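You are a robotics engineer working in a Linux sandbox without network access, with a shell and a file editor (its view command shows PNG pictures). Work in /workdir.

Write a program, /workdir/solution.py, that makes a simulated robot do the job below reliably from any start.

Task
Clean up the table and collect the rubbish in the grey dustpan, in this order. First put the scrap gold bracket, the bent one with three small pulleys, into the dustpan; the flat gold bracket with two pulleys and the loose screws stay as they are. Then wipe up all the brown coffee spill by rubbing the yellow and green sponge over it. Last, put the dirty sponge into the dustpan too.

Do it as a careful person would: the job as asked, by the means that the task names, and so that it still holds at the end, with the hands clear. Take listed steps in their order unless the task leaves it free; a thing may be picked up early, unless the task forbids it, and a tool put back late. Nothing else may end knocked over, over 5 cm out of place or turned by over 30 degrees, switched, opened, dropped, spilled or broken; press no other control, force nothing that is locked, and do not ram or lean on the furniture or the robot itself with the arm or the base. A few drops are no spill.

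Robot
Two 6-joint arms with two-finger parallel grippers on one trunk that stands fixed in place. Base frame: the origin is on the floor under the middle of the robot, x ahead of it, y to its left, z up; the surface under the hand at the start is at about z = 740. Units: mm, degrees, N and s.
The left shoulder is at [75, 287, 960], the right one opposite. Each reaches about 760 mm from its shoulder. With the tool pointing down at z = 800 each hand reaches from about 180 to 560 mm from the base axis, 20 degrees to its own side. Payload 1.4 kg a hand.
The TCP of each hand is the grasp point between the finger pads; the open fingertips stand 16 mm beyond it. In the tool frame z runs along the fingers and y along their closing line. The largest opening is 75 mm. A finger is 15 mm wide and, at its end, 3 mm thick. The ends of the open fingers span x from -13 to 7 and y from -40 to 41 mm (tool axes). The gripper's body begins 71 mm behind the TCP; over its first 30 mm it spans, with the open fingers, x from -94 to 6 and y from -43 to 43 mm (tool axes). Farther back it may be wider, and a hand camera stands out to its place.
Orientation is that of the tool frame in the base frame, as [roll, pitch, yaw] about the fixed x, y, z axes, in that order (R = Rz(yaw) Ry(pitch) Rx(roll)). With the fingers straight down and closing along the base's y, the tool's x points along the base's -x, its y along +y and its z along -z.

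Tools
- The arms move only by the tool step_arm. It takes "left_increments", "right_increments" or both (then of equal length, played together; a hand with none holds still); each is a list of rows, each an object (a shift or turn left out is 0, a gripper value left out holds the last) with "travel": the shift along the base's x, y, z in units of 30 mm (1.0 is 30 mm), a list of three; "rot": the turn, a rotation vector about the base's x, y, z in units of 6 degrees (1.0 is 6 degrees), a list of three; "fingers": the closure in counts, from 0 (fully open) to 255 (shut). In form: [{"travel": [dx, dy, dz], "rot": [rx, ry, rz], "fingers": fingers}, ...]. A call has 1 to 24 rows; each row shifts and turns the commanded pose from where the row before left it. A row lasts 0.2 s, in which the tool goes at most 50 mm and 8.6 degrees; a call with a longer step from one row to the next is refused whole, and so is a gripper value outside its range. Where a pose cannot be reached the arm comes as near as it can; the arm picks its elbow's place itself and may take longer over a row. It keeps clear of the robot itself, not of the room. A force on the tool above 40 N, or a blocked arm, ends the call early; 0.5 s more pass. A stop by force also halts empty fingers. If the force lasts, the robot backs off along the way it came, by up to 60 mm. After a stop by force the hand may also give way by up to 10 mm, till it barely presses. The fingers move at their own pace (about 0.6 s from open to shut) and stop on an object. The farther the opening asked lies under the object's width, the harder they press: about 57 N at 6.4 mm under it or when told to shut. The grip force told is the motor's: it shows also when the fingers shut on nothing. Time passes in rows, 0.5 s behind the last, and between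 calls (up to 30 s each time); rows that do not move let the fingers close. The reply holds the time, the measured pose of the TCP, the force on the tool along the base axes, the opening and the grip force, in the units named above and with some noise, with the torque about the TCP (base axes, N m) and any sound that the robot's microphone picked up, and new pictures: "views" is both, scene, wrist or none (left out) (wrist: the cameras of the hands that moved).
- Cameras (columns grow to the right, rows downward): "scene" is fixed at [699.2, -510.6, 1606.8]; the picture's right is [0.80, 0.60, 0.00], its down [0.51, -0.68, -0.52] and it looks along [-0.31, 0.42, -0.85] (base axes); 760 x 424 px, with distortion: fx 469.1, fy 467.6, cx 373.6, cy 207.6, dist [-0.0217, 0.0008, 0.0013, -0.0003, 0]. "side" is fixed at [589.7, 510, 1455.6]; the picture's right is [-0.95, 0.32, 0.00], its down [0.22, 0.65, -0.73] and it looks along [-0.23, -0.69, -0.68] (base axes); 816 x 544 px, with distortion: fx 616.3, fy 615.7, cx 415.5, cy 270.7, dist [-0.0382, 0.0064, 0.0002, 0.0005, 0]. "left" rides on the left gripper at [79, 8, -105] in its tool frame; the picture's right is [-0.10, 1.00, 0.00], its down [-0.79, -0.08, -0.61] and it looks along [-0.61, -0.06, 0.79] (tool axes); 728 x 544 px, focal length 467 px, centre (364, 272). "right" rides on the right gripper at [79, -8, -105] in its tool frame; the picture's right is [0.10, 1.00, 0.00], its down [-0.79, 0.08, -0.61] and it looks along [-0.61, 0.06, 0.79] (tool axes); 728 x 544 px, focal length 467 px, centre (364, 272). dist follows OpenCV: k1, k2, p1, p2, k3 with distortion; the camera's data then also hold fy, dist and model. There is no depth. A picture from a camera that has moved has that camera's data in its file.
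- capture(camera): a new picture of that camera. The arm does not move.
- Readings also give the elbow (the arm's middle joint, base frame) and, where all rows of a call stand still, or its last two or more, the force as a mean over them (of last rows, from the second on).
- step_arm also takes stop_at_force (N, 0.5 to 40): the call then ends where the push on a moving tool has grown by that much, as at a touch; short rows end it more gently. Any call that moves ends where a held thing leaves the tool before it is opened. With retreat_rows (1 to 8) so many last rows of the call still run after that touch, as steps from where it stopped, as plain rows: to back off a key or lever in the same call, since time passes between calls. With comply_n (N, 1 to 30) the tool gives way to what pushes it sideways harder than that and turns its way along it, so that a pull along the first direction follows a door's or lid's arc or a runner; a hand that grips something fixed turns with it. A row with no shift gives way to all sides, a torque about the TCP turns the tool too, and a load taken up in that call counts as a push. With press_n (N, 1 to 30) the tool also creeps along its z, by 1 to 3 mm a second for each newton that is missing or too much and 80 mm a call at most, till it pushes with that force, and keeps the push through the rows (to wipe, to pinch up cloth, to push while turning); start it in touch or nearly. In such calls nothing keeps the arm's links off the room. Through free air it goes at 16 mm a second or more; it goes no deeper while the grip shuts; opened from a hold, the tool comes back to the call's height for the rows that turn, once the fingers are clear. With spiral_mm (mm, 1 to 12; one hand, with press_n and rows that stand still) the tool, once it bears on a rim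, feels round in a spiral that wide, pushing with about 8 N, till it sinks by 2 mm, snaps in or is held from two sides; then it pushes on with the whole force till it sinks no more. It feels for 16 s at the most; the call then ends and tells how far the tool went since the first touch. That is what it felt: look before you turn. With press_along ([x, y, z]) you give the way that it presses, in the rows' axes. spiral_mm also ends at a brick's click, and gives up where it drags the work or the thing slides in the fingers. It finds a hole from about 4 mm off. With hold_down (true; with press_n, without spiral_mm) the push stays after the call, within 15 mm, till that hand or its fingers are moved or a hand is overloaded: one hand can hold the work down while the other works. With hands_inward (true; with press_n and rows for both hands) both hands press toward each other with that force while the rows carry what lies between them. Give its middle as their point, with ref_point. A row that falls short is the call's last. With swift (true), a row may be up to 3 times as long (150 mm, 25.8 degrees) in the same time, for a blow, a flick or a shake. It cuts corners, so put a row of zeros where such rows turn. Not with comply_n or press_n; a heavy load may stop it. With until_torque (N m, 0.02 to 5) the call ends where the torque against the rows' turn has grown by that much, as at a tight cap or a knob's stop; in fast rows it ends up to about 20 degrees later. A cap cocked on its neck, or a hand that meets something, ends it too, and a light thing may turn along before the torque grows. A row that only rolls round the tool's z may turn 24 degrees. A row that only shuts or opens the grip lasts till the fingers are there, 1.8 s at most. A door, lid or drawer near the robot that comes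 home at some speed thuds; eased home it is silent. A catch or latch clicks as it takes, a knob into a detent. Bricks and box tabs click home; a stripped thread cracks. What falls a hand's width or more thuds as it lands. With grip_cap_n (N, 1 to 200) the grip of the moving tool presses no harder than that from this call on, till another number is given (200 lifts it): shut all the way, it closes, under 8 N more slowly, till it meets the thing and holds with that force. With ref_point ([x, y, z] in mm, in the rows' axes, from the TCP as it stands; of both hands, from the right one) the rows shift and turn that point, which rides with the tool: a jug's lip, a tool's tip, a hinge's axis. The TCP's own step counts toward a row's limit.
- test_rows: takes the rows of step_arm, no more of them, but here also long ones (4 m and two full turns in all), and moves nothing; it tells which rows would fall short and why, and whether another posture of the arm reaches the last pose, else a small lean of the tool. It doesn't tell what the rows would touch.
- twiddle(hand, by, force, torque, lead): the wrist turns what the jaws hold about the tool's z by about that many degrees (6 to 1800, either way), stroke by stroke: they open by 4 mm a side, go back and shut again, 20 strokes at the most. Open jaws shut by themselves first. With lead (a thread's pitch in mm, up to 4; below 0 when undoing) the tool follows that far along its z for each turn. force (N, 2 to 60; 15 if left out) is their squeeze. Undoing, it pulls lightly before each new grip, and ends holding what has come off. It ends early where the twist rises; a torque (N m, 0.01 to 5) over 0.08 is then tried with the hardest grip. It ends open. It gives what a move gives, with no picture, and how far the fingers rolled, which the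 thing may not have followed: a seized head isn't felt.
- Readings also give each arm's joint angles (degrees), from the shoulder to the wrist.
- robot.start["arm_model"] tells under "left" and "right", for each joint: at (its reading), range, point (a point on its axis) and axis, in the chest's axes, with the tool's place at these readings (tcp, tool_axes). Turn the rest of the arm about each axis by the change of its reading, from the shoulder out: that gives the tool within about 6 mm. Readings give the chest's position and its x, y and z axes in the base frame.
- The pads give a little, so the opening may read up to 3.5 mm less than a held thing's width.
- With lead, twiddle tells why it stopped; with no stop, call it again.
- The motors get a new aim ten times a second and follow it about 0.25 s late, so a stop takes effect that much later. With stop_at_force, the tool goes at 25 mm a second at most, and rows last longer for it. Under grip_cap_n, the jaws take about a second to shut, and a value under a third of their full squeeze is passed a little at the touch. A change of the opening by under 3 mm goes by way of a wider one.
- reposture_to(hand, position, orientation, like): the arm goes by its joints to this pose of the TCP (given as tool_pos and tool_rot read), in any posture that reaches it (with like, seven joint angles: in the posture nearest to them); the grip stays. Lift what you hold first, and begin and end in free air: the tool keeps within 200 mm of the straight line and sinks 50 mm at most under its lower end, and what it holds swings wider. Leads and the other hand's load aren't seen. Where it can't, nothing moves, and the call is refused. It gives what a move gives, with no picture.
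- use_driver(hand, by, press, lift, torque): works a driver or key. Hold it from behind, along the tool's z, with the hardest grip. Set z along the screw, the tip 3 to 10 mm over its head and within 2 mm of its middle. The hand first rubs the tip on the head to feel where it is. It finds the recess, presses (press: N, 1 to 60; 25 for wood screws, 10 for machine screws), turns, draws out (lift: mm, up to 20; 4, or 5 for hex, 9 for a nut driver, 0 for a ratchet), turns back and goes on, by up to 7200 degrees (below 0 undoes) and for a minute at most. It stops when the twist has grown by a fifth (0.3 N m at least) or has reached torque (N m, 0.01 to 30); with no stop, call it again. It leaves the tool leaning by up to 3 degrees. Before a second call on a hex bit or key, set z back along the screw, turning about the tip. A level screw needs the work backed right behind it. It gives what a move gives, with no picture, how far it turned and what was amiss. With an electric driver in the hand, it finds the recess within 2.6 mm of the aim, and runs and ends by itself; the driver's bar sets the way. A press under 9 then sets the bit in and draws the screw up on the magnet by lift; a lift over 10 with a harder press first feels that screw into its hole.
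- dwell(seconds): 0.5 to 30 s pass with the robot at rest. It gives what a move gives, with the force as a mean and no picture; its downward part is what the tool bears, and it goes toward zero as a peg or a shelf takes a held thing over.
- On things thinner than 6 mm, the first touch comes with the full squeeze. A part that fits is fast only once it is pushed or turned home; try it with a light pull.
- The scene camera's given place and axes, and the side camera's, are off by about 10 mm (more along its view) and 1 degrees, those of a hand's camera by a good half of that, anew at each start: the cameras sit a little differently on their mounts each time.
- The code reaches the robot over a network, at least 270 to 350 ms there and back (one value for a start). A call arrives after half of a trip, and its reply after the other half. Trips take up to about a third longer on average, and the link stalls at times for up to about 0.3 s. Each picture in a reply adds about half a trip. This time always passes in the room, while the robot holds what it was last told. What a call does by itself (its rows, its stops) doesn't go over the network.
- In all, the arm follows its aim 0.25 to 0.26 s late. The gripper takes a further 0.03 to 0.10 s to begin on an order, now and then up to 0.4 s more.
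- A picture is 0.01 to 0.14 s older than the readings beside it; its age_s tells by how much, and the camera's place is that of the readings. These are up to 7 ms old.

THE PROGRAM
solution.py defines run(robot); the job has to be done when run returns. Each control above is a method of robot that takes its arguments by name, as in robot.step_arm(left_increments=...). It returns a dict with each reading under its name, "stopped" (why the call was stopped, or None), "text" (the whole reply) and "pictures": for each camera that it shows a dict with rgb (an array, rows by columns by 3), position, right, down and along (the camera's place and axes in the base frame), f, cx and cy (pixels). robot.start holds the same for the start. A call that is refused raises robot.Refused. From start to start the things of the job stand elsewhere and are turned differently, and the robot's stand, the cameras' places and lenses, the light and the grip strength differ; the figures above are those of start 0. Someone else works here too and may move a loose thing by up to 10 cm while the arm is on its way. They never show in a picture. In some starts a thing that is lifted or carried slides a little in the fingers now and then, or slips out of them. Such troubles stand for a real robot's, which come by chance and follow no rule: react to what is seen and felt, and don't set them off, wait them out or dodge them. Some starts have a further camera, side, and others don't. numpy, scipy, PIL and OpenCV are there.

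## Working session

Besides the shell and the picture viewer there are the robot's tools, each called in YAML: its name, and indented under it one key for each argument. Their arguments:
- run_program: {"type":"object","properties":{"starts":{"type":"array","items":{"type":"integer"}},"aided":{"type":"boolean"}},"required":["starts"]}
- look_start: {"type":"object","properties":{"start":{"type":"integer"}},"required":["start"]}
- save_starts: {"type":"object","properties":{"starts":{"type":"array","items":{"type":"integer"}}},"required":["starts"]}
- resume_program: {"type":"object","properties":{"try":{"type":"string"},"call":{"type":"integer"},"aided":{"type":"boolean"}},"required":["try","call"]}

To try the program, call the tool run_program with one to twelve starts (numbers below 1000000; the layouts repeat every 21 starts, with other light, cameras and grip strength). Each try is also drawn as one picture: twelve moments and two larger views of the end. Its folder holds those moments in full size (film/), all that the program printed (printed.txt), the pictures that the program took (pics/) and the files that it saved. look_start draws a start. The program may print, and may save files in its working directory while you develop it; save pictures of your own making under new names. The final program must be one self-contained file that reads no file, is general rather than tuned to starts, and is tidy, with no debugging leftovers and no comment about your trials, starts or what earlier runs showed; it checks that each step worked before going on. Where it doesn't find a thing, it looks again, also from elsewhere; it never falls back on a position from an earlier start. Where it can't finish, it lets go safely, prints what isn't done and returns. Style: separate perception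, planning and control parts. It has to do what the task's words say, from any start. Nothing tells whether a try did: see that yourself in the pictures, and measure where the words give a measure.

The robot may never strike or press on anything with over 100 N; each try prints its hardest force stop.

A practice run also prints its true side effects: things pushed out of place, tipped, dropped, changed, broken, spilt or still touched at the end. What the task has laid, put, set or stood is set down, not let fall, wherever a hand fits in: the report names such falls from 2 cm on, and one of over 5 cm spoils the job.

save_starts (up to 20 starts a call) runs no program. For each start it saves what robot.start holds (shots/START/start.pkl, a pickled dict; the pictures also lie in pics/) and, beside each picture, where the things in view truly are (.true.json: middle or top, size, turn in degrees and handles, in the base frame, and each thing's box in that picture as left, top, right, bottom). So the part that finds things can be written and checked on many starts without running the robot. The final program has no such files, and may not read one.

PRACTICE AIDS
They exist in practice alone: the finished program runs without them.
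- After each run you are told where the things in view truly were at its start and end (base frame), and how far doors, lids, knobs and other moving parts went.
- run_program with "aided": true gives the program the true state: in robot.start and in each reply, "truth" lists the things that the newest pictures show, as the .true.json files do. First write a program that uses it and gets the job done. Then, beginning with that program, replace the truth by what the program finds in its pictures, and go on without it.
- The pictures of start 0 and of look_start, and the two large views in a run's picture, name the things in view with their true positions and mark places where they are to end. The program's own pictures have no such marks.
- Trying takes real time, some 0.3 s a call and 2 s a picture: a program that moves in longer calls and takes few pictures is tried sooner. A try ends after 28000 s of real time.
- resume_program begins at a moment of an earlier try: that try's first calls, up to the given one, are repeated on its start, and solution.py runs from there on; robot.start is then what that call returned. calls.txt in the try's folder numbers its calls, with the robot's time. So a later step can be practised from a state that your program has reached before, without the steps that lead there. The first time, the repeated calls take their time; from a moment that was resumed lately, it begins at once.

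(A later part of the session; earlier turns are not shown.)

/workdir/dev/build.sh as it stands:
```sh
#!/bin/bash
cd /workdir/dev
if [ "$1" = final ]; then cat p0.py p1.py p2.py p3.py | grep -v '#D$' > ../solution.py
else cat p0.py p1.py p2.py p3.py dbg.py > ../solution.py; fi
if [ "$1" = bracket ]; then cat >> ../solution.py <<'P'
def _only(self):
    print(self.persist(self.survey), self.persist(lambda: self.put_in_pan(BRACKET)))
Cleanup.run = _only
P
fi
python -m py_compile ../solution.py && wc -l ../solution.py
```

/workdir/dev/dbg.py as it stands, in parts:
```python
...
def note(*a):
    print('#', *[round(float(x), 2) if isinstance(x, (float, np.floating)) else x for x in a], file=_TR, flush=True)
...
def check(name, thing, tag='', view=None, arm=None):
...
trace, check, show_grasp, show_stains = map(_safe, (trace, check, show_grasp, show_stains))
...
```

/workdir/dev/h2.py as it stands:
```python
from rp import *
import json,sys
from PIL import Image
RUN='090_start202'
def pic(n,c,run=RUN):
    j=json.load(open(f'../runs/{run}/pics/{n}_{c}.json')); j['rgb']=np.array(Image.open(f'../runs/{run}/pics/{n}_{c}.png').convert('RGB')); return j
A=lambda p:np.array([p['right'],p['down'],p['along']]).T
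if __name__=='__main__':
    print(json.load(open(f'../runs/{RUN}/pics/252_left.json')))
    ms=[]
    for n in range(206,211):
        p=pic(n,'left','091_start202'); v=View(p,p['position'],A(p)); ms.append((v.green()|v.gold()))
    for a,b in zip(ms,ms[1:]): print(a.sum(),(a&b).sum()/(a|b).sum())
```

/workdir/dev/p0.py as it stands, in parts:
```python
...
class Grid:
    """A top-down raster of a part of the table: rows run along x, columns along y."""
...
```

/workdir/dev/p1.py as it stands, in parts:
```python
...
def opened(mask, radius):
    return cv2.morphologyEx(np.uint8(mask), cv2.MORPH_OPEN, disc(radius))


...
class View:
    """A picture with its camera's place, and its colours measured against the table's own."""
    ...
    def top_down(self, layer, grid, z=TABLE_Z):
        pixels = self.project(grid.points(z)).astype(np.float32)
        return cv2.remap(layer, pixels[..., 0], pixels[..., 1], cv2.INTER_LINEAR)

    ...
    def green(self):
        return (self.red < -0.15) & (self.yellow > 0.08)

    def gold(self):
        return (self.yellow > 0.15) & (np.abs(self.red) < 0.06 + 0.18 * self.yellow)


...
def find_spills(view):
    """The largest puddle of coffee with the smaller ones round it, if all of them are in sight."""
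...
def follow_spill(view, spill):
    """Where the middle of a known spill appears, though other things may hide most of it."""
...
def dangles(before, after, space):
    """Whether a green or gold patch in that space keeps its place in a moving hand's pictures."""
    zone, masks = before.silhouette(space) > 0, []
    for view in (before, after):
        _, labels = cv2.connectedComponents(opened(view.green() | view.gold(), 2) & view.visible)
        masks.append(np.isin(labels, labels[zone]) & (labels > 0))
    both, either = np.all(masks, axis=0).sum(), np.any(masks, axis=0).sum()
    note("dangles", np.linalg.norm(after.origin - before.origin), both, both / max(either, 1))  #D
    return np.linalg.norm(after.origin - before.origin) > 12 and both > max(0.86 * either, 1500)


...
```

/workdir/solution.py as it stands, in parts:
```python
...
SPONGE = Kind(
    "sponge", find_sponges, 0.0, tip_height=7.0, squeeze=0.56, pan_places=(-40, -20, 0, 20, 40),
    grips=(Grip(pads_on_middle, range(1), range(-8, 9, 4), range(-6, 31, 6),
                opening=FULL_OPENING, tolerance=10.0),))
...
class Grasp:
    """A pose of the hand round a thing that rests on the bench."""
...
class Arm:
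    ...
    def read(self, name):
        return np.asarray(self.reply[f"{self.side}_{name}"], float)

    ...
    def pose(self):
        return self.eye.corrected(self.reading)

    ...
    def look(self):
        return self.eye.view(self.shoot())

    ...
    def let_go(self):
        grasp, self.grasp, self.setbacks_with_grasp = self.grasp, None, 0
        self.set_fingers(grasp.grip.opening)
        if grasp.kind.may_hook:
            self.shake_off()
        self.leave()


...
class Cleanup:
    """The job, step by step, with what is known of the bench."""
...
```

View /workdir/dev/pics/a.png

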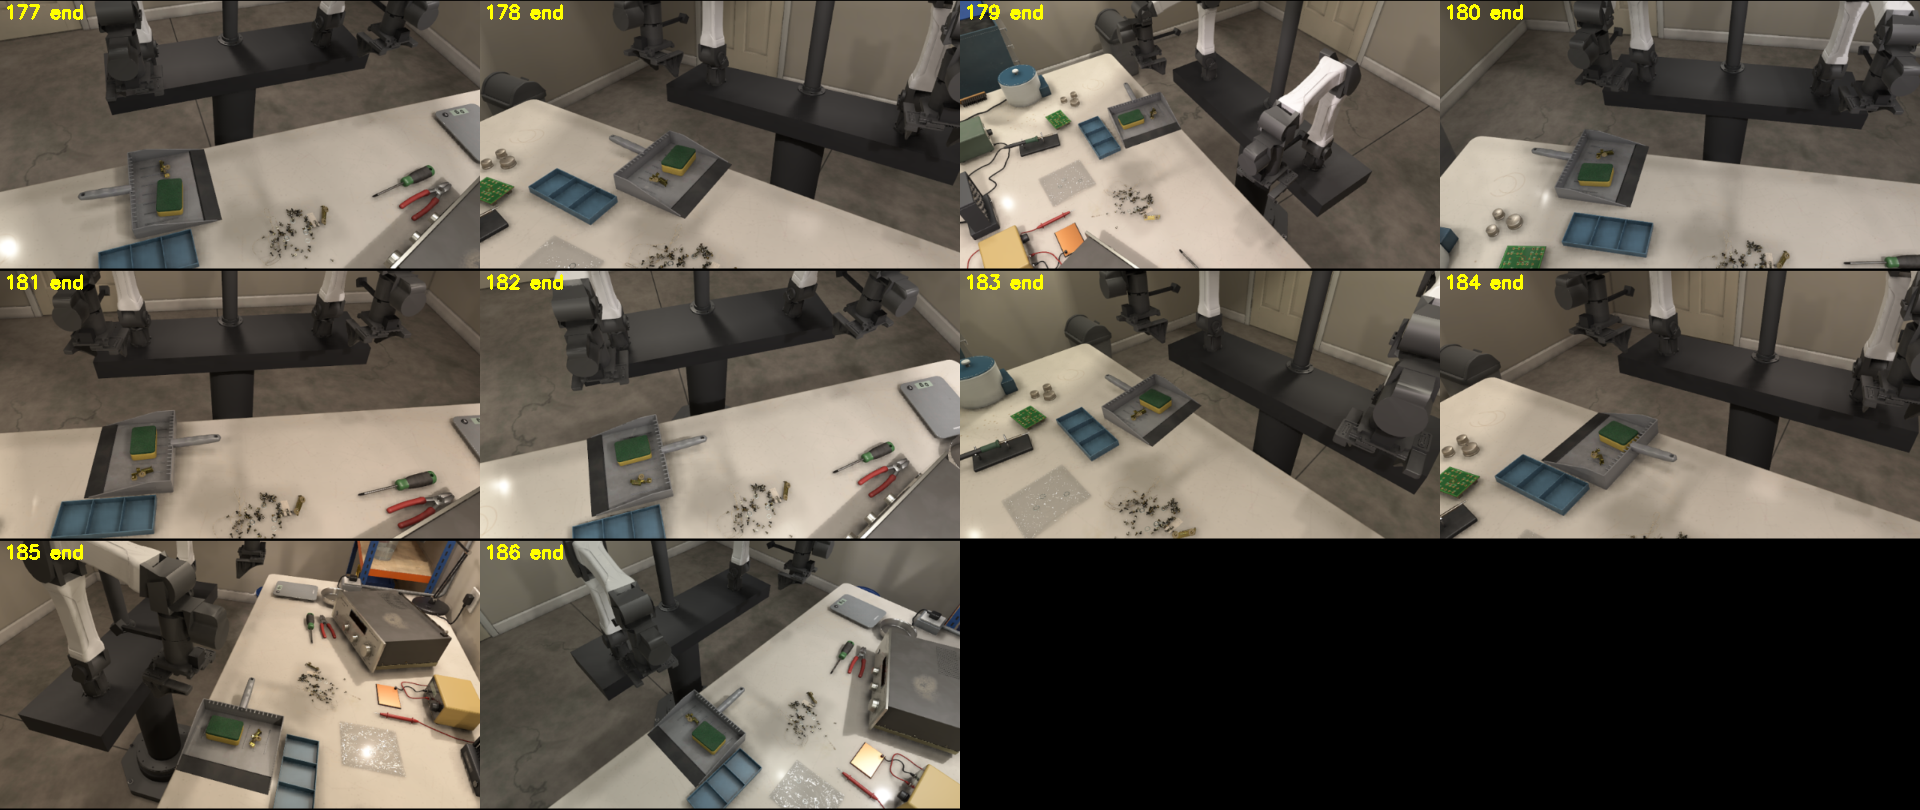

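```bash
cd /workdir/dev; cat > h4.py <<'E'
from h2 import *
run=sys.argv[1]; T=[]
for d in sorted(glob.glob(f'../runs/{run}_start*')):
    rn=d.split('/')[-1]; L=[f.split('/')[-1][:-4].split('_') for f in sorted(glob.glob(d+'/pics/*.png'))]
    H=[(n,c) for n,c in L if c in('left','right') and n!='000']; P={k:pic(*k,rn) for k in H}; out=[]
    W={c:np.median([View(P[k],P[k]['position'],A(P[k])).white for k in H[:8] if k[1]==c],axis=0) for c in('left','right')}
    V=lambda k:View(P[k],P[k]['position'],A(P[k]),W[k[1]])
    for a,b in zip(H,H[1:]):
        dz=np.subtract(P[b]['position'],P[a]['position'])
        if a[1]==b[1] and int(b[0])-int(a[0])==2 and 8<dz[2]<32 and np.linalg.norm(dz)<35:
            ms=[]
            for k in (a,b):
                v=V(k); _,lab=cv2.connectedComponents(opened(v.green()|v.gold(),2)); ms.append(np.isin(lab,lab[170:330,220:500])&(lab>0))
            out.append('%.0f:%.2f'%(np.linalg.norm(dz),(ms[0]&ms[1]).sum()/max((ms[0]|ms[1]).sum(),1)))
    sp=next(s for k in (H[2],H[6],H[3],H[7],H[0]) for s in find_spills(V(k)))
    i=max(range(1,len(H)),key=lambda i:int(H[i][0])-int(H[i-1][0])); k=next(k for k in H[i:] if k[1]!=H[i][1])
    kb=H[2] if k[1]=='left' else H[6]; c=follow_spill(V(kb),sp); g=Grid(c[:2]-90,c[:2]+90,1.0)
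    t=np.vstack([V(q).top_down(P[q]['rgb'],g)[:180,:180] for q in (kb,k)]).copy(); cv2.putText(t,rn[-3:],(4,16),0,0.5,(255,255,0),1); T.append(t)
    print(rn,*out)
Image.fromarray(np.hstack(T)).save('pics/a.png')
E
python h4.py 099
```

```text
099_start177 19:0.79 22:0.74
099_start178 20:0.00 19:0.80 20:0.72
099_start179 20:0.72 20:0.72
099_start180 20:0.00 20:0.74 20:0.69
099_start181 18:0.81 20:0.71
099_start182 17:0.82 20:0.75
099_start183 21:0.71 20:0.77
099_start184 19:0.79 20:0.73
099_start185 20:0.00 19:0.84 19:0.75
099_start186 20:0.72 19:0.76
```

View /workdir/dev/pics/a.png

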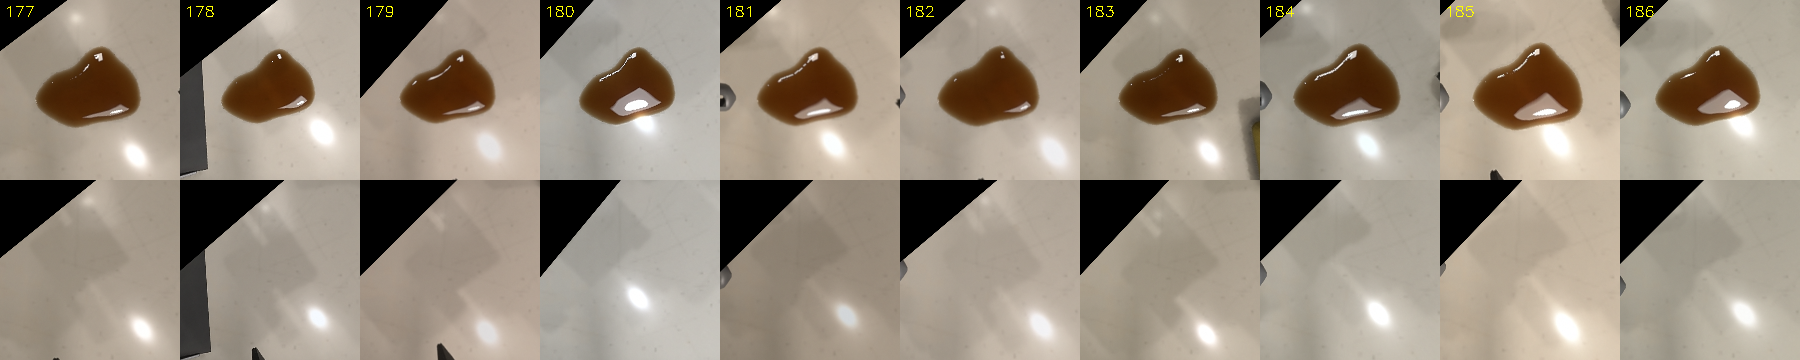

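```bash
cd /workdir/dev; python - <<'E'
p=open('p1.py').read()
old='''    return np.linalg.norm(after.origin - before.origin) > 12 and both > max(0.86 * either, 1500)
'''
new='''    # A thing that stays behind loses about a hundredth of the overlap with each mm of the move.
    least_overlap = 1 - 0.005 * np.linalg.norm(after.origin - before.origin)
    return both > max(least_overlap * either, 1500)
'''
assert old in p
open('p1.py','w').write(p.replace(old,new))
E
./build.sh; cat >> ../solution.py <<'P'
def _only(self):
    arm = self.arms[0]
    arm.grasp = Grasp(SPONGE, SPONGE.grips[0], None, arm.pose)
    arm.let_go()
    arm.look(); print(arm.pose.position, _TRUTH['sponge']['centre'])
Cleanup.run = _only
P
```

```text
1957 ../solution.py
```

resume_program:
  try: "090_start202"
  call: 171
  aided: true

```text
start 202: the program ran to its end; ended at 301 s after 16 calls; force stops 0; side effects: none; picture: runs/100_start202/film.png
truly, at the start (base frame, mm): three pulley bracket middle [604.0, -140.0, 753.0], turned 94.0 degrees; dustpan middle [445.0, -232.0, 772.0], turned -90.0 degrees; sponge middle [428.0, 301.0, 756.0]; dial cord pulley middle [603.0, -146.0, 747.0], turned to -0.0 degrees (shut 0.0, open 360.0); dial cord pulley middle [604.0, -162.0, 744.0], turned to 0.0 degrees (shut 0.0, open 360.0); dial cord pulley middle [613.0, -142.0, 756.0], turned to -0.0 degrees (shut 0.0, open 360.0)
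truly, at the end (base frame, mm): three pulley bracket middle [505.0, -186.0, 756.0], turned 88.0 degrees; dustpan middle [437.0, -156.0, 772.0], turned -85.0 degrees; sponge middle [368.0, 93.0, 756.0]; 8 mm pan head screw middle [606.0, 53.0, 746.0], turned 52.0 degrees; 12.2 mm crowned washer middle [607.0, 52.0, 743.0], turned -19.0 degrees; dial cord pulley middle [620.0, 122.0, 749.0], turned to -0.0 degrees (shut 0.0, open 360.0); two pulley bracket middle [629.0, 110.0, 746.0], turned -90.0 degrees; dial pointer carriage middle [638.0, 79.0, 747.0], turned -86.0 degrees; dial cord pulley middle [649.0, 101.0, 749.0], turned to -0.0 degrees (shut 0.0, open 360.0); split washer middle [629.0, -16.0, 740.0], turned -28.0 degrees; 5 mm pan head screw middle [640.0, -16.0, 742.0], turned -66.0 degrees; 5 mm pan head screw middle [636.0, -37.0, 742.0], turned -81.0 degrees; 6 mm pan head screw middle [639.0, -31.0, 742.0], turned -65.0 degrees; 12.8 mm crowned washer middle [661.0, 48.0, 740.0], turned -73.0 degrees; 6 mm pan head screw middle [648.0, -17.0, 742.0], turned -77.0 degrees; 5 mm pan head screw middle [644.0, -29.0, 742.0], turned 14.0 degrees
truly, parts that move: dial cord pulley turns from 0 (shut) to 360 (open) degrees: -0 at the start, -0 to -0 on the way, -0 at the end; dial cord pulley turns from 0 (shut) to 360 (open) degrees: 0 at the start, 0 to 0 on the way, 0 at the end; dial cord pulley turns from 0 (shut) to 360 (open) degrees: -0 at the start, -0 to -0 on the way, -0 at the end; dial cord pulley turns from 0 (shut) to 360 (open) degrees: -0 at the start, -0 to -0 on the way, -0 at the end; dial cord pulley turns from 0 (shut) to 360 (open) degrees: -0 at the start, -0 to -0 on the way, -0 at the end; dial cord pulley turns from 0 (shut)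 to 360 (open) degrees: -900 at the start, -900 to -900 on the way, -900 at the end; dial cord pulley turns from 0 (shut) to 360 (open) degrees: -0.9 at the start, -0.9 to -0.9 on the way, -0.9 at the end
DANGLES
[347.8  89.8 833.5] [368.0, 93.0, 756.0]
```

```bash
cd /workdir/dev; grep dangles ../runs/100_start202/trace.txt; ./build.sh final; awk 'length>100' ../solution.py | wc -l; mkdir -p bak/v101; cp p?.py bak/v101/; cp ../solution.py bak/v101/final.py; grep -c "#D\|note(\|check(" ../solution.py; diff bak/v099/final.py ../solution.py
```

```text
# dangles 20.61 50779 0.99
# dangles 19.76 33447 0.78
1843 ../solution.py
0
0
724c724,726
<     return np.linalg.norm(after.origin - before.origin) > 12 and both > max(0.86 * either, 1500)
---
>     # A thing that stays behind loses about a hundredth of the overlap with each mm of the move.
>     least_overlap = 1 - 0.005 * np.linalg.norm(after.origin - before.origin)
>     return both > max(least_overlap * either, 1500)
```

run_program:
  starts: [208,209,210,211,212,213,214,215,216,217,218]

```text
start 208: the program ran to its end; ended at 351 s after 215 calls; force stops 0; side effects: none; picture: runs/101_start208/film.png
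truly, at the start (base frame, mm): three pulley bracket middle [602.0, -179.0, 753.0], turned 77.0 degrees; dustpan middle [395.0, -232.0, 772.0], turned -90.0 degrees; sponge middle [346.0, 137.0, 756.0]; 7 mm pan head screw middle [542.0, 27.0, 742.0], turned -39.0 degrees; sorting tray middle [578.0, -335.0, 750.0], turned -90.0 degrees; 7 mm pan head screw middle [548.0, 28.0, 742.0], turned -36.0 degrees; dial cord pulley middle [596.0, -200.0, 744.0], turned to 0.0 degrees (shut 0.0, open 360.0); 7 mm pan head screw middle [549.0, 53.0, 742.0], turned 179.0 degrees; 8 mm pan head screw middle [556.0, 53.0, 746.0], turned 52.0 degrees; 5 mm pan head screw middle [554.0, 59.0, 742.0], turned -162.0 degrees; 5 mm pan head screw middle [553.0, 31.0, 742.0], turned 174.0 degrees; dial cord pulley middle [609.0, -184.0, 756.0], turned to -0.0 degrees (shut 0.0, open 360.0); 7 mm pan head screw middle [554.0, 36.0, 742.0], turned 114.0 degrees; 12.2 mm crowned washer middle [557.0, 52.0, 743.0], turned -19.0 degrees; 5 mm pan head screw middle [554.0, 25.0, 742.0], turned 119.0 degrees; 6 mm pan head screw middle [562.0, 29.0, 742.0], turned -112.0 degrees
truly, at the end (base frame, mm): three pulley bracket middle [448.0, -268.0, 757.0], turned 86.0 degrees; dustpan middle [395.0, -232.0, 772.0], turned -90.0 degrees; sponge middle [357.0, -271.0, 760.0]; dial cord pulley middle [456.0, -272.0, 760.0], turned to 21.5 degrees (shut 0.0, open 360.0); dial cord pulley middle [445.0, -290.0, 748.0], turned to 53.1 degrees (shut 0.0, open 360.0); cross screwdriver middle [555.0, 360.0, 755.0], turned -82.0 degrees; sorting tray middle [578.0, -335.0, 750.0], turned -90.0 degrees; pliers middle [622.0, 403.0, 748.0], turned 105.0 degrees; dial cord pulley middle [570.0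, 122.0, 749.0], turned to -0.0 degrees (shut 0.0, open 360.0); two pulley bracket middle [580.0, 110.0, 746.0], turned -90.0 degrees; pulled tuning knob middle [580.0, -600.0, 749.0], turned -90.0 degrees; 5 mm pan head screw middle [554.0, 59.0, 742.0], turned -162.0 degrees; 7 mm pan head screw middle [549.0, 53.0, 742.0], turned 179.0 degrees
truly, parts that move: dial cord pulley turns from 0 (shut) to 360 (open) degrees: 0 at the start, 0 to 0 on the way, 0 at the end; dial cord pulley turns from 0 (shut) to 360 (open) degrees: -0 at the start, -0 to -0 on the way, -0 at the end; dial cord pulley turns from 0 (shut) to 360 (open) degrees: -0 at the start, -0 to -0 on the way, -0 at the end; dial cord pulley turns from 0 (shut) to 360 (open) degrees: -0 at the start, -0 to -0 on the way, -0 at the end; dial cord pulley turns from 0 (shut) to 360 (open) degrees: -0 at the start, -0 to -0 on the way, -0 at the end; dial cord pulley turns from 0 (shut) to 360 (open) degrees: 4.8 at the start, 4.8 to 4.8 on the way, 4.8 at the end; dial cord pulley turns from 0 (shut) to 360 (open) degrees: 0 at the start, 0 to 0 on the way, 0 at the end; dial cord pulley turns from 0 (shut) to 360 (open) degrees: -0 at the start, -0 to -0 on the way, -0 at the end
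Done: the bracket and the sponge lie in the dustpan and the coffee is wiped up.

start 209: the program ran to its end; ended at 363 s after 212 calls; force stops 0; side effects: none; picture: runs/101_start209/film.png
truly, at the start (base frame, mm): three pulley bracket middle [660.0, -177.0, 753.0], turned 29.0 degrees; dustpan middle [426.0, -257.0, 772.0], turned -83.0 degrees; sponge middle [484.0, 272.0, 756.0]; dial cord pulley middle [640.0, -186.0, 744.0], turned to 0.0 degrees (shut 0.0, open 360.0); dial cord pulley middle [661.0, -186.0, 756.0], turned to -0.0 degrees (shut 0.0, open 360.0); snapped dial cord middle [647.0, -46.0, 751.0]
truly, at the end (base frame, mm): three pulley bracket middle [380.0, -324.0, 757.0], turned -59.0 degrees; dustpan middle [426.0, -257.0, 772.0], turned -83.0 degrees; sponge middle [470.0, -303.0, 760.0]; dial cord pulley middle [372.0, -326.0, 760.0], turned to -4.4 degrees (shut 0.0, open 360.0); dial cord pulley middle [379.0, -319.0, 751.0], turned to -0.2 degrees (shut 0.0, open 360.0); dial cord pulley middle [371.0, -305.0, 748.0], turned to 0.2 degrees (shut 0.0, open 360.0); cross screwdriver middle [605.0, 360.0, 755.0], turned -82.0 degrees; parts scale tare button middle [414.0, 645.0, 759.0], slid to -0.0 (shut 0.0, open 2.0); sorting tray middle [628.0, -335.0, 750.0], turned -90.0 degrees
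truly, parts that move: dial cord pulley turns from 0 (shut) to 360 (open) degrees: 0 at the start, 0 to 0 on the way, 0 at the end; dial cord pulley turns from 0 (shut) to 360 (open) degrees: -0 at the start, -0 to -0 on the way, -0 at the end; dial cord pulley turns from 0 (shut) to 360 (open) degrees: 0 at the start, 0 to 0 on the way, 0 at the end; dial cord pulley turns from 0 (shut) to 360 (open) degrees: -0 at the start, -0 to -0 on the way, -0 at the end; dial cord pulley turns from 0 (shut) to 360 (open) degrees: -0 at the start, -0 to -0 on the way, -0 at the end; parts scale tare button slides from 0 (shut) to 2 (open) mm: -0 at the start, -0 to -0 on the way, -0 at the end; dial cord pulley turns from 0 (shut) to 360 (open) degrees: -0 at the start, -0 to -0 on the way, -0 at the end; dial cord pulley turns from 0 (shut) to 360 (open) degrees: -14.1 at the start, -14.1 to -14.1 on the way, -14.1 at the end
Done: the bracket and the sponge lie in the dustpan and the coffee is wiped up.

start 210: the program ran to its end; ended at 363 s after 213 calls; force stops 0; side effects: none; picture: runs/101_start210/film.png
truly, at the start (base frame, mm): three pulley bracket middle [679.0, -134.0, 753.0], turned -74.0 degrees; dustpan middle [445.0, -232.0, 772.0], turned -90.0 degrees; sponge middle [451.0, 140.0, 756.0]; dial cord pulley middle [620.0, 122.0, 749.0], turned to -0.0 degrees (shut 0.0, open 360.0); 13 mm flat washer middle [623.0, 29.0, 740.0], turned -39.0 degrees; two pulley bracket middle [630.0, 110.0, 746.0], turned -90.0 degrees; snapped dial cord middle [647.0, -46.0, 751.0]; dial pointer carriage middle [638.0, 79.0, 747.0], turned -86.0 degrees
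truly, at the end (base frame, mm): three pulley bracket middle [502.0, -284.0, 757.0], turned -42.0 degrees; dustpan middle [445.0, -233.0, 772.0], turned -90.0 degrees; sponge middle [406.0, -277.0, 760.0]; dial cord pulley middle [495.0, -287.0, 760.0], turned to 0.2 degrees (shut 0.0, open 360.0); dial cord pulley middle [488.0, -268.0, 748.0], turned to -2.9 degrees (shut 0.0, open 360.0); dial cord pulley middle [499.0, -279.0, 751.0], turned to 0.9 degrees (shut 0.0, open 360.0); cross screwdriver middle [605.0, 360.0, 755.0], turned -82.0 degrees; sorting tray middle [628.0, -335.0, 750.0], turned -90.0 degrees
truly, parts that move: dial cord pulley turns from 0 (shut) to 360 (open) degrees: -0 at the start, -0 to -0 on the way, -0 at the end; dial cord pulley turns from 0 (shut) to 360 (open) degrees: -0 at the start, -0 to -0 on the way, -0 at the end; dial cord pulley turns from 0 (shut) to 360 (open) degrees: -0 at the start, -0 to -0 on the way, -0 at the end; dial cord pulley turns from 0 (shut) to 360 (open) degrees: -0 at the start, -0 to -0 on the way, -0 at the end; dial cord pulley turns from 0 (shut) to 360 (open) degrees: 0 at the start, 0 to 0 on the way, 0 at the end; dial cord pulley turns from 0 (shut) to 360 (open) degrees: -0 at the start, -0 to -0 on the way, -0 at the end; dial cord pulley turns from 0 (shut) to 360 (open) degrees: -0.1 at the start, -0.1 to -0.1 on the way, -0.1 at the end; dial cord pulley turns from 0 (shut) to 360 (open) degrees: -0 at the start, -0 to -0 on the way, -0 at the end
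Done: the bracket and the sponge lie in the dustpan and the coffee is wiped up.

start 211: the program ran to its end; ended at 352 s after 216 calls; force stops 0; side effects: none; picture: runs/101_start211/film.png
truly, at the start (base frame, mm): three pulley bracket middle [673.0, -182.0, 753.0], turned 127.0 degrees; dustpan middle [424.0, -361.0, 772.0], turned 92.0 degrees; sponge middle [360.0, 229.0, 756.0]; dial cord pulley middle [620.0, 122.0, 749.0], turned to -0.0 degrees (shut 0.0, open 360.0); 13 mm flat washer middle [623.0, 29.0, 740.0], turned -39.0 degrees; snapped dial cord middle [647.0, -46.0, 751.0]; two pulley bracket middle [629.0, 110.0, 746.0], turned -90.0 degrees
truly, at the end (base frame, mm): three pulley bracket middle [484.0, -323.0, 757.0], turned 79.0 degrees; dustpan middle [426.0, -361.0, 772.0], turned 92.0 degrees; sponge middle [384.0, -322.0, 760.0]; dial cord pulley middle [492.0, -328.0, 760.0], turned to -0.6 degrees (shut 0.0, open 360.0); dial cord pulley middle [478.0, -344.0, 748.0], turned to 0.3 degrees (shut 0.0, open 360.0); cross screwdriver middle [605.0, 360.0, 755.0], turned -82.0 degrees; sorting tray middle [628.0, -335.0, 750.0], turned -90.0 degrees
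truly, parts that move: dial cord pulley turns from 0 (shut) to 360 (open) degrees: -0 at the start, -0.6 to -0 on the way, -0.6 at the end; dial cord pulley turns from 0 (shut) to 360 (open) degrees: -0 at the start, -0 to -0 on the way, -0 at the end; dial cord pulley turns from 0 (shut) to 360 (open) degrees: -0 at the start, -0 to -0 on the way, -0 at the end; dial cord pulley turns from 0 (shut) to 360 (open) degrees: -0 at the start, -0 to -0 on the way, -0 at the end; dial cord pulley turns from 0 (shut) to 360 (open) degrees: 0 at the start, 0 to 0 on the way, 0 at the end; dial cord pulley turns from 0 (shut) to 360 (open) degrees: -0 at the start, -0 to -0 on the way, -0 at the end; dial cord pulley turns from 0 (shut) to 360 (open) degrees: -0.2 at the start, -0.2 to -0.2 on the way, -0.2 at the end; dial cord pulley turns from 0 (shut) to 360 (open) degrees: 0.2 at the start, 0.2 to 0.2 on the way, 0.2 at the end
Done: the bracket and the sponge lie in the dustpan and the coffee is wiped up.

start 212: the program ran to its end; ended at 351 s after 209 calls; force stops 0; side effects: none; picture: runs/101_start212/film.png
truly, at the start (base frame, mm): three pulley bracket middle [571.0, -28.0, 753.0], turned -148.0 degrees; dustpan middle [421.0, -310.0, 772.0], turned -91.0 degrees; sponge middle [461.0, 239.0, 756.0]; dial cord pulley middle [569.0, -19.0, 756.0], turned to -0.0 degrees (shut 0.0, open 360.0); dial cord pulley middle [590.0, -18.0, 744.0], turned to 0.0 degrees (shut 0.0, open 360.0); dial cord pulley middle [620.0, 122.0, 749.0], turned to -0.0 degrees (shut 0.0, open 360.0); snapped dial cord middle [647.0, -46.0, 751.0]; 13 mm flat washer middle [623.0, 29.0, 740.0], turned -39.0 degrees; two pulley bracket middle [630.0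, 110.0, 746.0], turned -90.0 degrees
truly, at the end (base frame, mm): three pulley bracket middle [361.0, -353.0, 757.0], turned 122.0 degrees; dustpan middle [421.0, -310.0, 772.0], turned -91.0 degrees; sponge middle [446.0, -353.0, 760.0]; dial cord pulley middle [369.0, -351.0, 760.0], turned to -5.5 degrees (shut 0.0, open 360.0); dial cord pulley middle [363.0, -359.0, 751.0], turned to 0.0 degrees (shut 0.0, open 360.0); dial cord pulley middle [371.0, -372.0, 748.0], turned to -0.0 degrees (shut 0.0, open 360.0); cross screwdriver middle [605.0, 360.0, 755.0], turned -82.0 degrees; sorting tray middle [628.0, -335.0, 750.0], turned -90.0 degrees; dial cord pulley middle [620.0, 122.0, 749.0], turned to -0.0 degrees (shut 0.0, open 360.0)
truly, parts that move: dial cord pulley turns from 0 (shut) to 360 (open) degrees: -0 at the start, -0 to -0 on the way, -0 at the end; dial cord pulley turns from 0 (shut) to 360 (open) degrees: 0 at the start, 0 to 0 on the way, 0 at the end; dial cord pulley turns from 0 (shut) to 360 (open) degrees: -0 at the start, -0 to -0 on the way, -0 at the end; dial cord pulley turns from 0 (shut) to 360 (open) degrees: -0 at the start, -0 to -0 on the way, -0 at the end; dial cord pulley turns from 0 (shut) to 360 (open) degrees: -0 at the start, -0 to -0 on the way, -0 at the end; dial cord pulley turns from 0 (shut) to 360 (open) degrees: -0 at the start, -0 to -0 on the way, -0 at the end; dial cord pulley turns from 0 (shut) to 360 (open) degrees: -1 at the start, -1.2 to -1 on the way, -1.2 at the end; dial cord pulley turns from 0 (shut) to 360 (open) degrees: -0 at the start, -0 to -0 on the way, -0 at the end
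Done: the bracket and the sponge lie in the dustpan and the coffee is wiped up.

start 213: the program ran to its end; ended at 310 s after 173 calls; force stops 0; side effects: none; picture: runs/101_start213/film.png
truly, at the start (base frame, mm): three pulley bracket middle [626.0, -179.0, 753.0], turned -153.0 degrees; dustpan middle [395.0, -282.0, 772.0], turned -90.0 degrees; sponge middle [328.0, 75.0, 756.0]; 7 mm pan head screw middle [542.0, -23.0, 742.0], turned -39.0 degrees; 7 mm pan head screw middle [548.0, -22.0, 742.0], turned -36.0 degrees; 8 mm pan head screw middle [556.0, 3.0, 746.0], turned 52.0 degrees; 12.2 mm crowned washer middle [557.0, 2.0, 743.0], turned -19.0 degrees; 5 mm pan head screw middle [553.0, -19.0, 742.0], turned 174.0 degrees; 7 mm pan head screw middle [554.0, -14.0, 742.0], turned 114.0 degrees; dial cord pulley middle [570.0, 72.0, 749.0], turned to -0.0 degrees (shut 0.0, open 360.0); 5 mm pan head screw middle [563.0, 5.0, 742.0], turned 162.0 degrees; 5 mm pan head screw middle [564.0, -1.0, 742.0], turned 130.0 degrees; 6 mm pan head screw middle [562.0, -21.0, 742.0], turned -112.0 degrees; 5 mm pan head screw middle [572.0, 17.0, 742.0], turned 88.0 degrees; 6 mm pan head screw middle [567.0, -19.0, 742.0], turned 79.0 degrees; 6 mm pan head screw middle [573.0, 12.0, 742.0], turned 42.0 degrees
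truly, at the end (base frame, mm): three pulley bracket middle [346.0, -321.0, 757.0], turned -120.0 degrees; dustpan middle [395.0, -282.0, 772.0], turned -90.0 degrees; sponge middle [445.0, -326.0, 760.0]; dial cord pulley middle [340.0, -315.0, 760.0], turned to 44.7 degrees (shut 0.0, open 360.0); dial cord pulley middle [350.0, -317.0, 751.0], turned to 0.1 degrees (shut 0.0, open 360.0); dial cord pulley middle [358.0, -304.0, 748.0], turned to -0.8 degrees (shut 0.0, open 360.0); parts scale tare button middle [364.0, 595.0, 759.0], slid to -0.0 (shut 0.0, open 2.0); cross screwdriver middle [555.0, 310.0, 755.0], turned -82.0 degrees; sorting tray middle [578.0, -385.0, 750.0], turned -90.0 degrees; pliers middle [622.0, 353.0, 748.0], turned 105.0 degrees; parts scale middle [450.0, 650.0, 749.0], turned -90.0 degrees; 6 mm pan head screw middle [596.0, -109.0, 742.0], turned -158.0 degrees; snapped dial cord middle [597.0, -96.0, 751.0]; 5 mm pan head screw middle [586.0, -87.0, 742.0], turned -81.0 degrees; 6 mm pan head screw middle [589.0, -82.0, 742.0], turned -65.0 degrees; receiver band knob middle [688.0, 296.0, 790.0], turned to 0.0 degrees (shut 0.0, open 120.0)
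truly, parts that move: dial cord pulley turns from 0 (shut) to 360 (open) degrees: -0 at the start, -0 to -0 on the way, -0 at the end; parts scale tare button slides from 0 (shut) to 2 (open) mm: -0 at the start, -0 to -0 on the way, -0 at the end; dial cord pulley turns from 0 (shut) to 360 (open) degrees: -0 at the start, -0 to -0 on the way, -0 at the end; dial cord pulley turns from 0 (shut) to 360 (open) degrees: -0 at the start, -0 to -0 on the way, -0 at the end; receiver band knob turns from 0 (shut) to 120 (open) degrees: 0 at the start, 0 to 0 on the way, 0 at the end; dial cord pulley turns from 0 (shut) to 360 (open) degrees: 0 at the start, 0 to 0 on the way, 0 at the end; dial cord pulley turns from 0 (shut) to 360 (open) degrees: -6.4 at the start, -6.4 to -6.4 on the way, -6.4 at the end; dial cord pulley turns from 0 (shut) to 360 (open) degrees: 0 at the start, 0 to 0 on the way, 0 at the end
Done: the bracket and the sponge lie in the dustpan and the coffee is wiped up.

start 214: the program ran to its end; ended at 361 s after 212 calls; force stops 0; side effects: none; picture: runs/101_start214/film.png
truly, at the start (base frame, mm): three pulley bracket middle [671.0, -167.0, 753.0], turned 95.0 degrees; dustpan middle [425.0, -386.0, 772.0], turned 91.0 degrees; sponge middle [406.0, 97.0, 756.0]; 8 mm pan head screw middle [606.0, 3.0, 746.0], turned 52.0 degrees; 12.2 mm crowned washer middle [607.0, 2.0, 743.0], turned -19.0 degrees; 7 mm pan head screw middle [604.0, -14.0, 742.0], turned 114.0 degrees; sorting tray middle [628.0, -385.0, 750.0], turned -90.0 degrees; dial cord pulley middle [620.0, 72.0, 749.0], turned to -0.0 degrees (shut 0.0, open 360.0); snapped dial cord middle [647.0, -96.0, 751.0]; dial cord pulley middle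 [671.0, -189.0, 744.0], turned to 0.0 degrees (shut 0.0, open 360.0); split washer middle [629.0, -66.0, 740.0], turned -28.0 degrees; 6 mm pan head screw middle [623.0, 12.0, 742.0], turned 42.0 degrees; two pulley bracket middle [630.0, 60.0, 746.0], turned -90.0 degrees; dial cord pulley middle [680.0, -169.0, 756.0], turned to -0.0 degrees (shut 0.0, open 360.0); 7 mm pan head screw middle [627.0, -55.0, 742.0], turned 147.0 degrees; 13 mm flat washer middle [623.0, -21.0, 740.0], turned -39.0 degrees
truly, at the end (base frame, mm): three pulley bracket middle [494.0, -342.0, 757.0], turned 88.0 degrees; dustpan middle [426.0, -386.0, 772.0], turned 91.0 degrees; sponge middle [407.0, -341.0, 760.0]; dial cord pulley middle [502.0, -346.0, 760.0], turned to -0.8 degrees (shut 0.0, open 360.0); dial cord pulley middle [491.0, -364.0, 748.0], turned to -0.8 degrees (shut 0.0, open 360.0); cross screwdriver middle [605.0, 310.0, 755.0], turned -82.0 degrees; sorting tray middle [628.0, -385.0, 750.0], turned -90.0 degrees; parts scale middle [500.0, 650.0, 749.0], turned -90.0 degrees
truly, parts that move: dial cord pulley turns from 0 (shut) to 360 (open) degrees: -0 at the start, -0 to -0 on the way, -0 at the end; dial cord pulley turns from 0 (shut) to 360 (open) degrees: 0 at the start, 0 to 0 on the way, 0 at the end; dial cord pulley turns from 0 (shut) to 360 (open) degrees: -0 at the start, -0 to -0 on the way, -0 at the end; dial cord pulley turns from 0 (shut) to 360 (open) degrees: -0 at the start, -0.8 to -0 on the way, -0.8 at the end; dial cord pulley turns from 0 (shut) to 360 (open) degrees: -0 at the start, -0 to -0 on the way, -0 at the end; parts scale tare button slides from 0 (shut) to 2 (open) mm: -0 at the start, -0 to -0 on the way, -0 at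 the end; dial cord pulley turns from 0 (shut) to 360 (open) degrees: -0 at the start, -0 to -0 on the way, -0 at the end; dial cord pulley turns from 0 (shut) to 360 (open) degrees: -0.9 at the start, -0.9 to -0.9 on the way, -0.9 at the end
Done: the bracket and the sponge lie in the dustpan and the coffee is wiped up.

start 215: the program ran to its end; ended at 300 s after 173 calls; force stops 0; side effects: none; picture: runs/101_start215/film.png
truly, at the start (base frame, mm): three pulley bracket middle [639.0, -215.0, 753.0], turned 104.0 degrees; dustpan middle [395.0, -282.0, 772.0], turned -90.0 degrees; sponge middle [344.0, 88.0, 756.0]; dial cord pulley middle [570.0, 72.0, 749.0], turned to -0.0 degrees (shut 0.0, open 360.0); sorting tray middle [578.0, -385.0, 750.0], turned -90.0 degrees; 13 mm flat washer middle [573.0, -21.0, 740.0], turned -39.0 degrees; two pulley bracket middle [580.0, 60.0, 746.0], turned -90.0 degrees; snapped dial cord middle [597.0, -96.0, 751.0]; dial pointer carriage middle [588.0, 29.0, 747.0], turned -86.0 degrees; dial cord pulley middle [599.0, 51.0, 749.0], turned to -0.0 degrees (shut 0.0, open 360.0); dial cord pulley middle [648.0, -216.0, 756.0], turned to -0.0 degrees (shut 0.0, open 360.0); dial cord pulley middle [643.0, -236.0, 744.0], turned to 0.0 degrees (shut 0.0, open 360.0); 12.8 mm crowned washer middle [611.0, -2.0, 740.0], turned -73.0 degrees; dial cord spring middle [614.0, -77.0, 742.0], turned -19.0 degrees; 12.8 mm crowned washer middle [614.0, -54.0, 740.0], turned -56.0 degrees; snapped dial cord middle [650.0, -98.0, 748.0]
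truly, at the end (base frame, mm): three pulley bracket middle [329.0, -323.0, 757.0], turned -68.0 degrees; dustpan middle [395.0, -282.0, 772.0], turned -90.0 degrees; sponge middle [425.0, -319.0, 760.0]; dial cord pulley middle [320.0, -324.0, 760.0], turned to -0.6 degrees (shut 0.0, open 360.0); dial cord pulley middle [328.0, -318.0, 751.0], turned to 0.9 degrees (shut 0.0, open 360.0); dial cord pulley middle [323.0, -303.0, 748.0], turned to 0.6 degrees (shut 0.0, open 360.0); cross screwdriver middle [555.0, 310.0, 755.0], turned -82.0 degrees; parts scale tare button middle [364.0, 595.0, 759.0], slid to -0.0 (shut 0.0, open 2.0); sorting tray middle [578.0, -385.0, 750.0], turned -90.0 degrees; pliers middle [622.0, 353.0, 748.0], turned 105.0 degrees; receiver power button middle [652.0, 405.0, 790.0], slid to -0.0 (shut 0.0, open 2.0); parts scale middle [450.0, 650.0, 749.0], turned -90.0 degrees; receiver band knob middle [688.0, 296.0, 790.0], turned to 0.0 degrees (shut 0.0, open 120.0); dial cord pulley middle [570.0, 72.0, 749.0], turned to -0.0 degrees (shut 0.0, open 360.0); 6 mm pan head screw middle [596.0, -109.0, 742.0], turned -158.0 degrees; snapped dial cord middle [597.0, -96.0, 751.0]
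truly, parts that move: dial cord pulley turns from 0 (shut) to 360 (open) degrees: -0 at the start, -0 to -0 on the way, -0 at the end; dial cord pulley turns from 0 (shut) to 360 (open) degrees: -0 at the start, -0 to -0 on the way, -0 at the end; dial cord pulley turns from 0 (shut) to 360 (open) degrees: -0 at the start, -0 to -0 on the way, -0 at the end; dial cord pulley turns from 0 (shut) to 360 (open) degrees: 0 at the start, 0 to 0 on the way, 0 at the end; dial cord pulley turns from 0 (shut) to 360 (open) degrees: -0 at the start, -0 to 0.6 on the way, -0 at the end; receiver power button slides from 0 (shut) to 2 (open) mm: -0 at the start, -0 to -0 on the way, -0 at the end; receiver band knob turns from 0 (shut) to 120 (open) degrees: 0 at the start, 0 to 0 on the way, 0 at the end; dial cord pulley turns from 0 (shut) to 360 (open) degrees: -0 at the start, -0 to -0 on the way, -0 at the end
Done: the bracket and the sponge lie in the dustpan and the coffee is wiped up.

start 216: the program ran to its end; ended at 362 s after 207 calls; force stops 0; side effects: none; picture: runs/101_start216/film.png
truly, at the start (base frame, mm): three pulley bracket middle [610.0, -187.0, 753.0], turned 60.0 degrees; dustpan middle [395.0, -282.0, 772.0], turned -90.0 degrees; sponge middle [354.0, 248.0, 756.0]; dial cord pulley middle [570.0, 72.0, 749.0], turned to -0.0 degrees (shut 0.0, open 360.0); two pulley bracket middle [580.0, 60.0, 746.0], turned -90.0 degrees; dial pointer carriage middle [588.0, 29.0, 747.0], turned -86.0 degrees; dial cord pulley middle [599.0, 51.0, 749.0], turned to -0.0 degrees (shut 0.0, open 360.0); cross screwdriver middle [555.0, 310.0, 755.0], turned -82.0 degrees; 12.8 mm crowned washer middle [611.0, -2.0, 740.0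], turned -73.0 degrees; sorting tray middle [578.0, -385.0, 750.0], turned -90.0 degrees
truly, at the end (base frame, mm): three pulley bracket middle [339.0, -326.0, 757.0], turned -59.0 degrees; dustpan middle [395.0, -282.0, 772.0], turned -90.0 degrees; sponge middle [434.0, -322.0, 760.0]; dial cord pulley middle [330.0, -328.0, 760.0], turned to -1.4 degrees (shut 0.0, open 360.0); dial cord pulley middle [337.0, -321.0, 751.0], turned to -0.0 degrees (shut 0.0, open 360.0); dial cord pulley middle [329.0, -307.0, 748.0], turned to 0.2 degrees (shut 0.0, open 360.0); cross screwdriver middle [555.0, 310.0, 755.0], turned -82.0 degrees; sorting tray middle [578.0, -385.0, 750.0], turned -90.0 degrees; pliers middle [622.0, 353.0, 748.0], turned 105.0 degrees; parts scale middle [450.0, 650.0, 749.0], turned -90.0 degrees; receiver band knob middle [688.0, 296.0, 790.0], turned to 0.0 degrees (shut 0.0, open 120.0); dial cord pulley middle [570.0, 72.0, 749.0], turned to -0.0 degrees (shut 0.0, open 360.0); snapped dial cord middle [597.0, -96.0, 751.0]
truly, parts that move: dial cord pulley turns from 0 (shut) to 360 (open) degrees: -0 at the start, -0 to -0 on the way, -0 at the end; dial cord pulley turns from 0 (shut) to 360 (open) degrees: -0 at the start, -0 to -0 on the way, -0 at the end; dial cord pulley turns from 0 (shut) to 360 (open) degrees: -0 at the start, -0 to -0 on the way, -0 at the end; dial cord pulley turns from 0 (shut) to 360 (open) degrees: -0 at the start, -1.4 to -0 on the way, -1.4 at the end; dial cord pulley turns from 0 (shut) to 360 (open) degrees: 0 at the start, 0 to 0 on the way, 0 at the end; receiver band knob turns from 0 (shut) to 120 (open) degrees: 0 at the start, 0 to 0 on the way, 0 at the end; dial cord pulley turns from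 0 (shut) to 360 (open) degrees: -0 at the start, -0 to -0 on the way, -0 at the end; dial cord pulley turns from 0 (shut) to 360 (open) degrees: -1.3 at the start, -1.3 to -1.3 on the way, -1.3 at the end
Done: the bracket and the sponge lie in the dustpan and the coffee is wiped up.

start 217: the program ran to its end; ended at 373 s after 216 calls; force stops 0; side effects: none; picture: runs/101_start217/film.png
truly, at the start (base frame, mm): three pulley bracket middle [573.0, -140.0, 753.0], turned 130.0 degrees; dustpan middle [395.0, -232.0, 772.0], turned -90.0 degrees; sponge middle [343.0, 256.0, 756.0]; dial cord pulley middle [570.0, 122.0, 749.0], turned to -0.0 degrees (shut 0.0, open 360.0); 7 mm pan head screw middle [542.0, 27.0, 742.0], turned -39.0 degrees; 8 mm pan head screw middle [556.0, 53.0, 746.0], turned 52.0 degrees; two pulley bracket middle [579.0, 110.0, 746.0], turned -90.0 degrees; dial pointer carriage middle [588.0, 79.0, 747.0], turned -86.0 degrees; 13 mm flat washer middle [573.0, 29.0, 740.0], turned -39.0 degrees; dial cord pulley middle [581.0, -137.0, 756.0], turned to -0.0 degrees (shut 0.0, open 360.0); dial cord pulley middle [599.0, 101.0, 749.0], turned to -0.0 degrees (shut 0.0, open 360.0); dial cord pulley middle [576.0, -145.0, 747.0], turned to -0.0 degrees (shut 0.0, open 360.0); dial cord pulley middle [586.0, -158.0, 744.0], turned to 0.0 degrees (shut 0.0, open 360.0); 12.8 mm crowned washer middle [611.0, 48.0, 740.0], turned -73.0 degrees; sorting tray middle [578.0, -335.0, 750.0], turned -90.0 degrees; cross screwdriver middle [555.0, 360.0, 755.0], turned -82.0 degrees
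truly, at the end (base frame, mm): three pulley bracket middle [445.0, -279.0, 757.0], turned -60.0 degrees; dustpan middle [398.0, -231.0, 772.0], turned -90.0 degrees; sponge middle [362.0, -271.0, 760.0]; dial cord pulley middle [436.0, -281.0, 760.0], turned to -1.1 degrees (shut 0.0, open 360.0); dial cord pulley middle [443.0, -273.0, 751.0], turned to -0.1 degrees (shut 0.0, open 360.0); dial cord pulley middle [435.0, -260.0, 748.0], turned to 1.1 degrees (shut 0.0, open 360.0); cross screwdriver middle [555.0, 360.0, 755.0], turned -82.0 degrees; sorting tray middle [578.0, -335.0, 750.0], turned -90.0 degrees; parts scale tare button middle [364.0, 645.0, 759.0], slid to -0.0 (shut 0.0, open 2.0); pliers middle [622.0, 403.0, 748.0], turned 105.0 degrees; dial cord pulley middle [570.0, 122.0, 749.0], turned to -0.0 degrees (shut 0.0, open 360.0); receiver power button middle [652.0, 455.0, 790.0], slid to -0.0 (shut 0.0, open 2.0); two pulley bracket middle [579.0, 110.0, 746.0], turned -90.0 degrees; receiver band knob middle [688.0, 346.0, 790.0], turned to 0.0 degrees (shut 0.0, open 120.0); dial cord pulley middle [599.0, 101.0, 749.0], turned to -0.0 degrees (shut 0.0, open 360.0)
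truly, parts that move: dial cord pulley turns from 0 (shut) to 360 (open) degrees: -0 at the start, -0 to -0 on the way, -0 at the end; dial cord pulley turns from 0 (shut) to 360 (open) degrees: -0 at the start, -0 to -0 on the way, -0 at the end; dial cord pulley turns from 0 (shut) to 360 (open) degrees: -0 at the start, -0 to -0 on the way, -0 at the end; dial cord pulley turns from 0 (shut) to 360 (open) degrees: -0 at the start, -0 to -0 on the way, -0 at the end; dial cord pulley turns from 0 (shut) to 360 (open) degrees: 0 at the start, 0 to 0 on the way, 0 at the end; dial cord pulley turns from 0 (shut) to 360 (open) degrees: -0 at the start, -0 to -0 on the way, -0 at the end; parts scale tare button slides from 0 (shut) to 2 (open) mm: -0 at the start, -0 to -0 on the way, -0 at the end; receiver power button slides from 0 (shut) to 2 (open) mm: -0 at the start, -0 to -0 on the way, -0 at the end
Done: the bracket and the sponge lie in the dustpan and the coffee is wiped up.

start 218: the program ran to its end; ended at 356 s after 215 calls; force stops 0; side effects: none; picture: runs/101_start218/film.png
truly, at the start (base frame, mm): three pulley bracket middle [677.0, -112.0, 753.0], turned -44.0 degrees; dustpan middle [445.0, -232.0, 772.0], turned -90.0 degrees; sponge middle [432.0, 188.0, 756.0]; dial cord pulley middle [620.0, 122.0, 749.0], turned to -0.0 degrees (shut 0.0, open 360.0); 13 mm flat washer middle [623.0, 29.0, 740.0], turned -39.0 degrees; two pulley bracket middle [630.0, 110.0, 746.0], turned -90.0 degrees; snapped dial cord middle [647.0, -46.0, 751.0]; dial cord pulley middle [669.0, -116.0, 756.0], turned to 0.0 degrees (shut 0.0, open 360.0); dial pointer carriage middle [638.0, 79.0, 747.0], turned -86.0 degrees
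truly, at the end (base frame, mm): three pulley bracket middle [500.0, -270.0, 757.0], turned 36.0 degrees; dustpan middle [446.0, -232.0, 772.0], turned -90.0 degrees; sponge middle [404.0, -273.0, 760.0]; dial cord pulley middle [481.0, -281.0, 748.0], turned to 52.4 degrees (shut 0.0, open 360.0); dial cord pulley middle [502.0, -278.0, 760.0], turned to 4.0 degrees (shut 0.0, open 360.0); dial cord pulley middle [494.0, -272.0, 751.0], turned to 0.1 degrees (shut 0.0, open 360.0); cross screwdriver middle [605.0, 360.0, 755.0], turned -82.0 degrees; parts scale tare button middle [414.0, 645.0, 759.0], slid to -0.0 (shut 0.0, open 2.0); sorting tray middle [628.0, -335.0, 750.0], turned -90.0 degrees; pliers middle [672.0, 403.0, 748.0], turned 105.0 degrees; dial cord pulley middle [620.0, 122.0, 749.0], turned to -0.0 degrees (shut 0.0, open 360.0)
truly, parts that move: dial cord pulley turns from 0 (shut) to 360 (open) degrees: -0 at the start, -0 to -0 on the way, -0 at the end; dial cord pulley turns from 0 (shut) to 360 (open) degrees: 0 at the start, 0 to 0 on the way, 0 at the end; dial cord pulley turns from 0 (shut) to 360 (open) degrees: -0 at the start, -0 to -0 on the way, -0 at the end; dial cord pulley turns from 0 (shut) to 360 (open) degrees: -0 at the start, -0 to -0 on the way, -0 at the end; dial cord pulley turns from 0 (shut) to 360 (open) degrees: 1.7 at the start, 1.7 to 1.7 on the way, 1.7 at the end; dial cord pulley turns from 0 (shut) to 360 (open) degrees: -0 at the start, -0 to -0 on the way, -0 at the end; parts scale tare button slides from 0 (shut) to 2 (open) mm: -0 at the start, -0 to -0 on the way, -0 at the end; dial cord pulley turns from 0 (shut) to 360 (open) degrees: 5.1 at the start, 4.9 to 5.1 on the way, 4.9 at the end
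Done: the bracket and the sponge lie in the dustpan and the coffee is wiped up.
```

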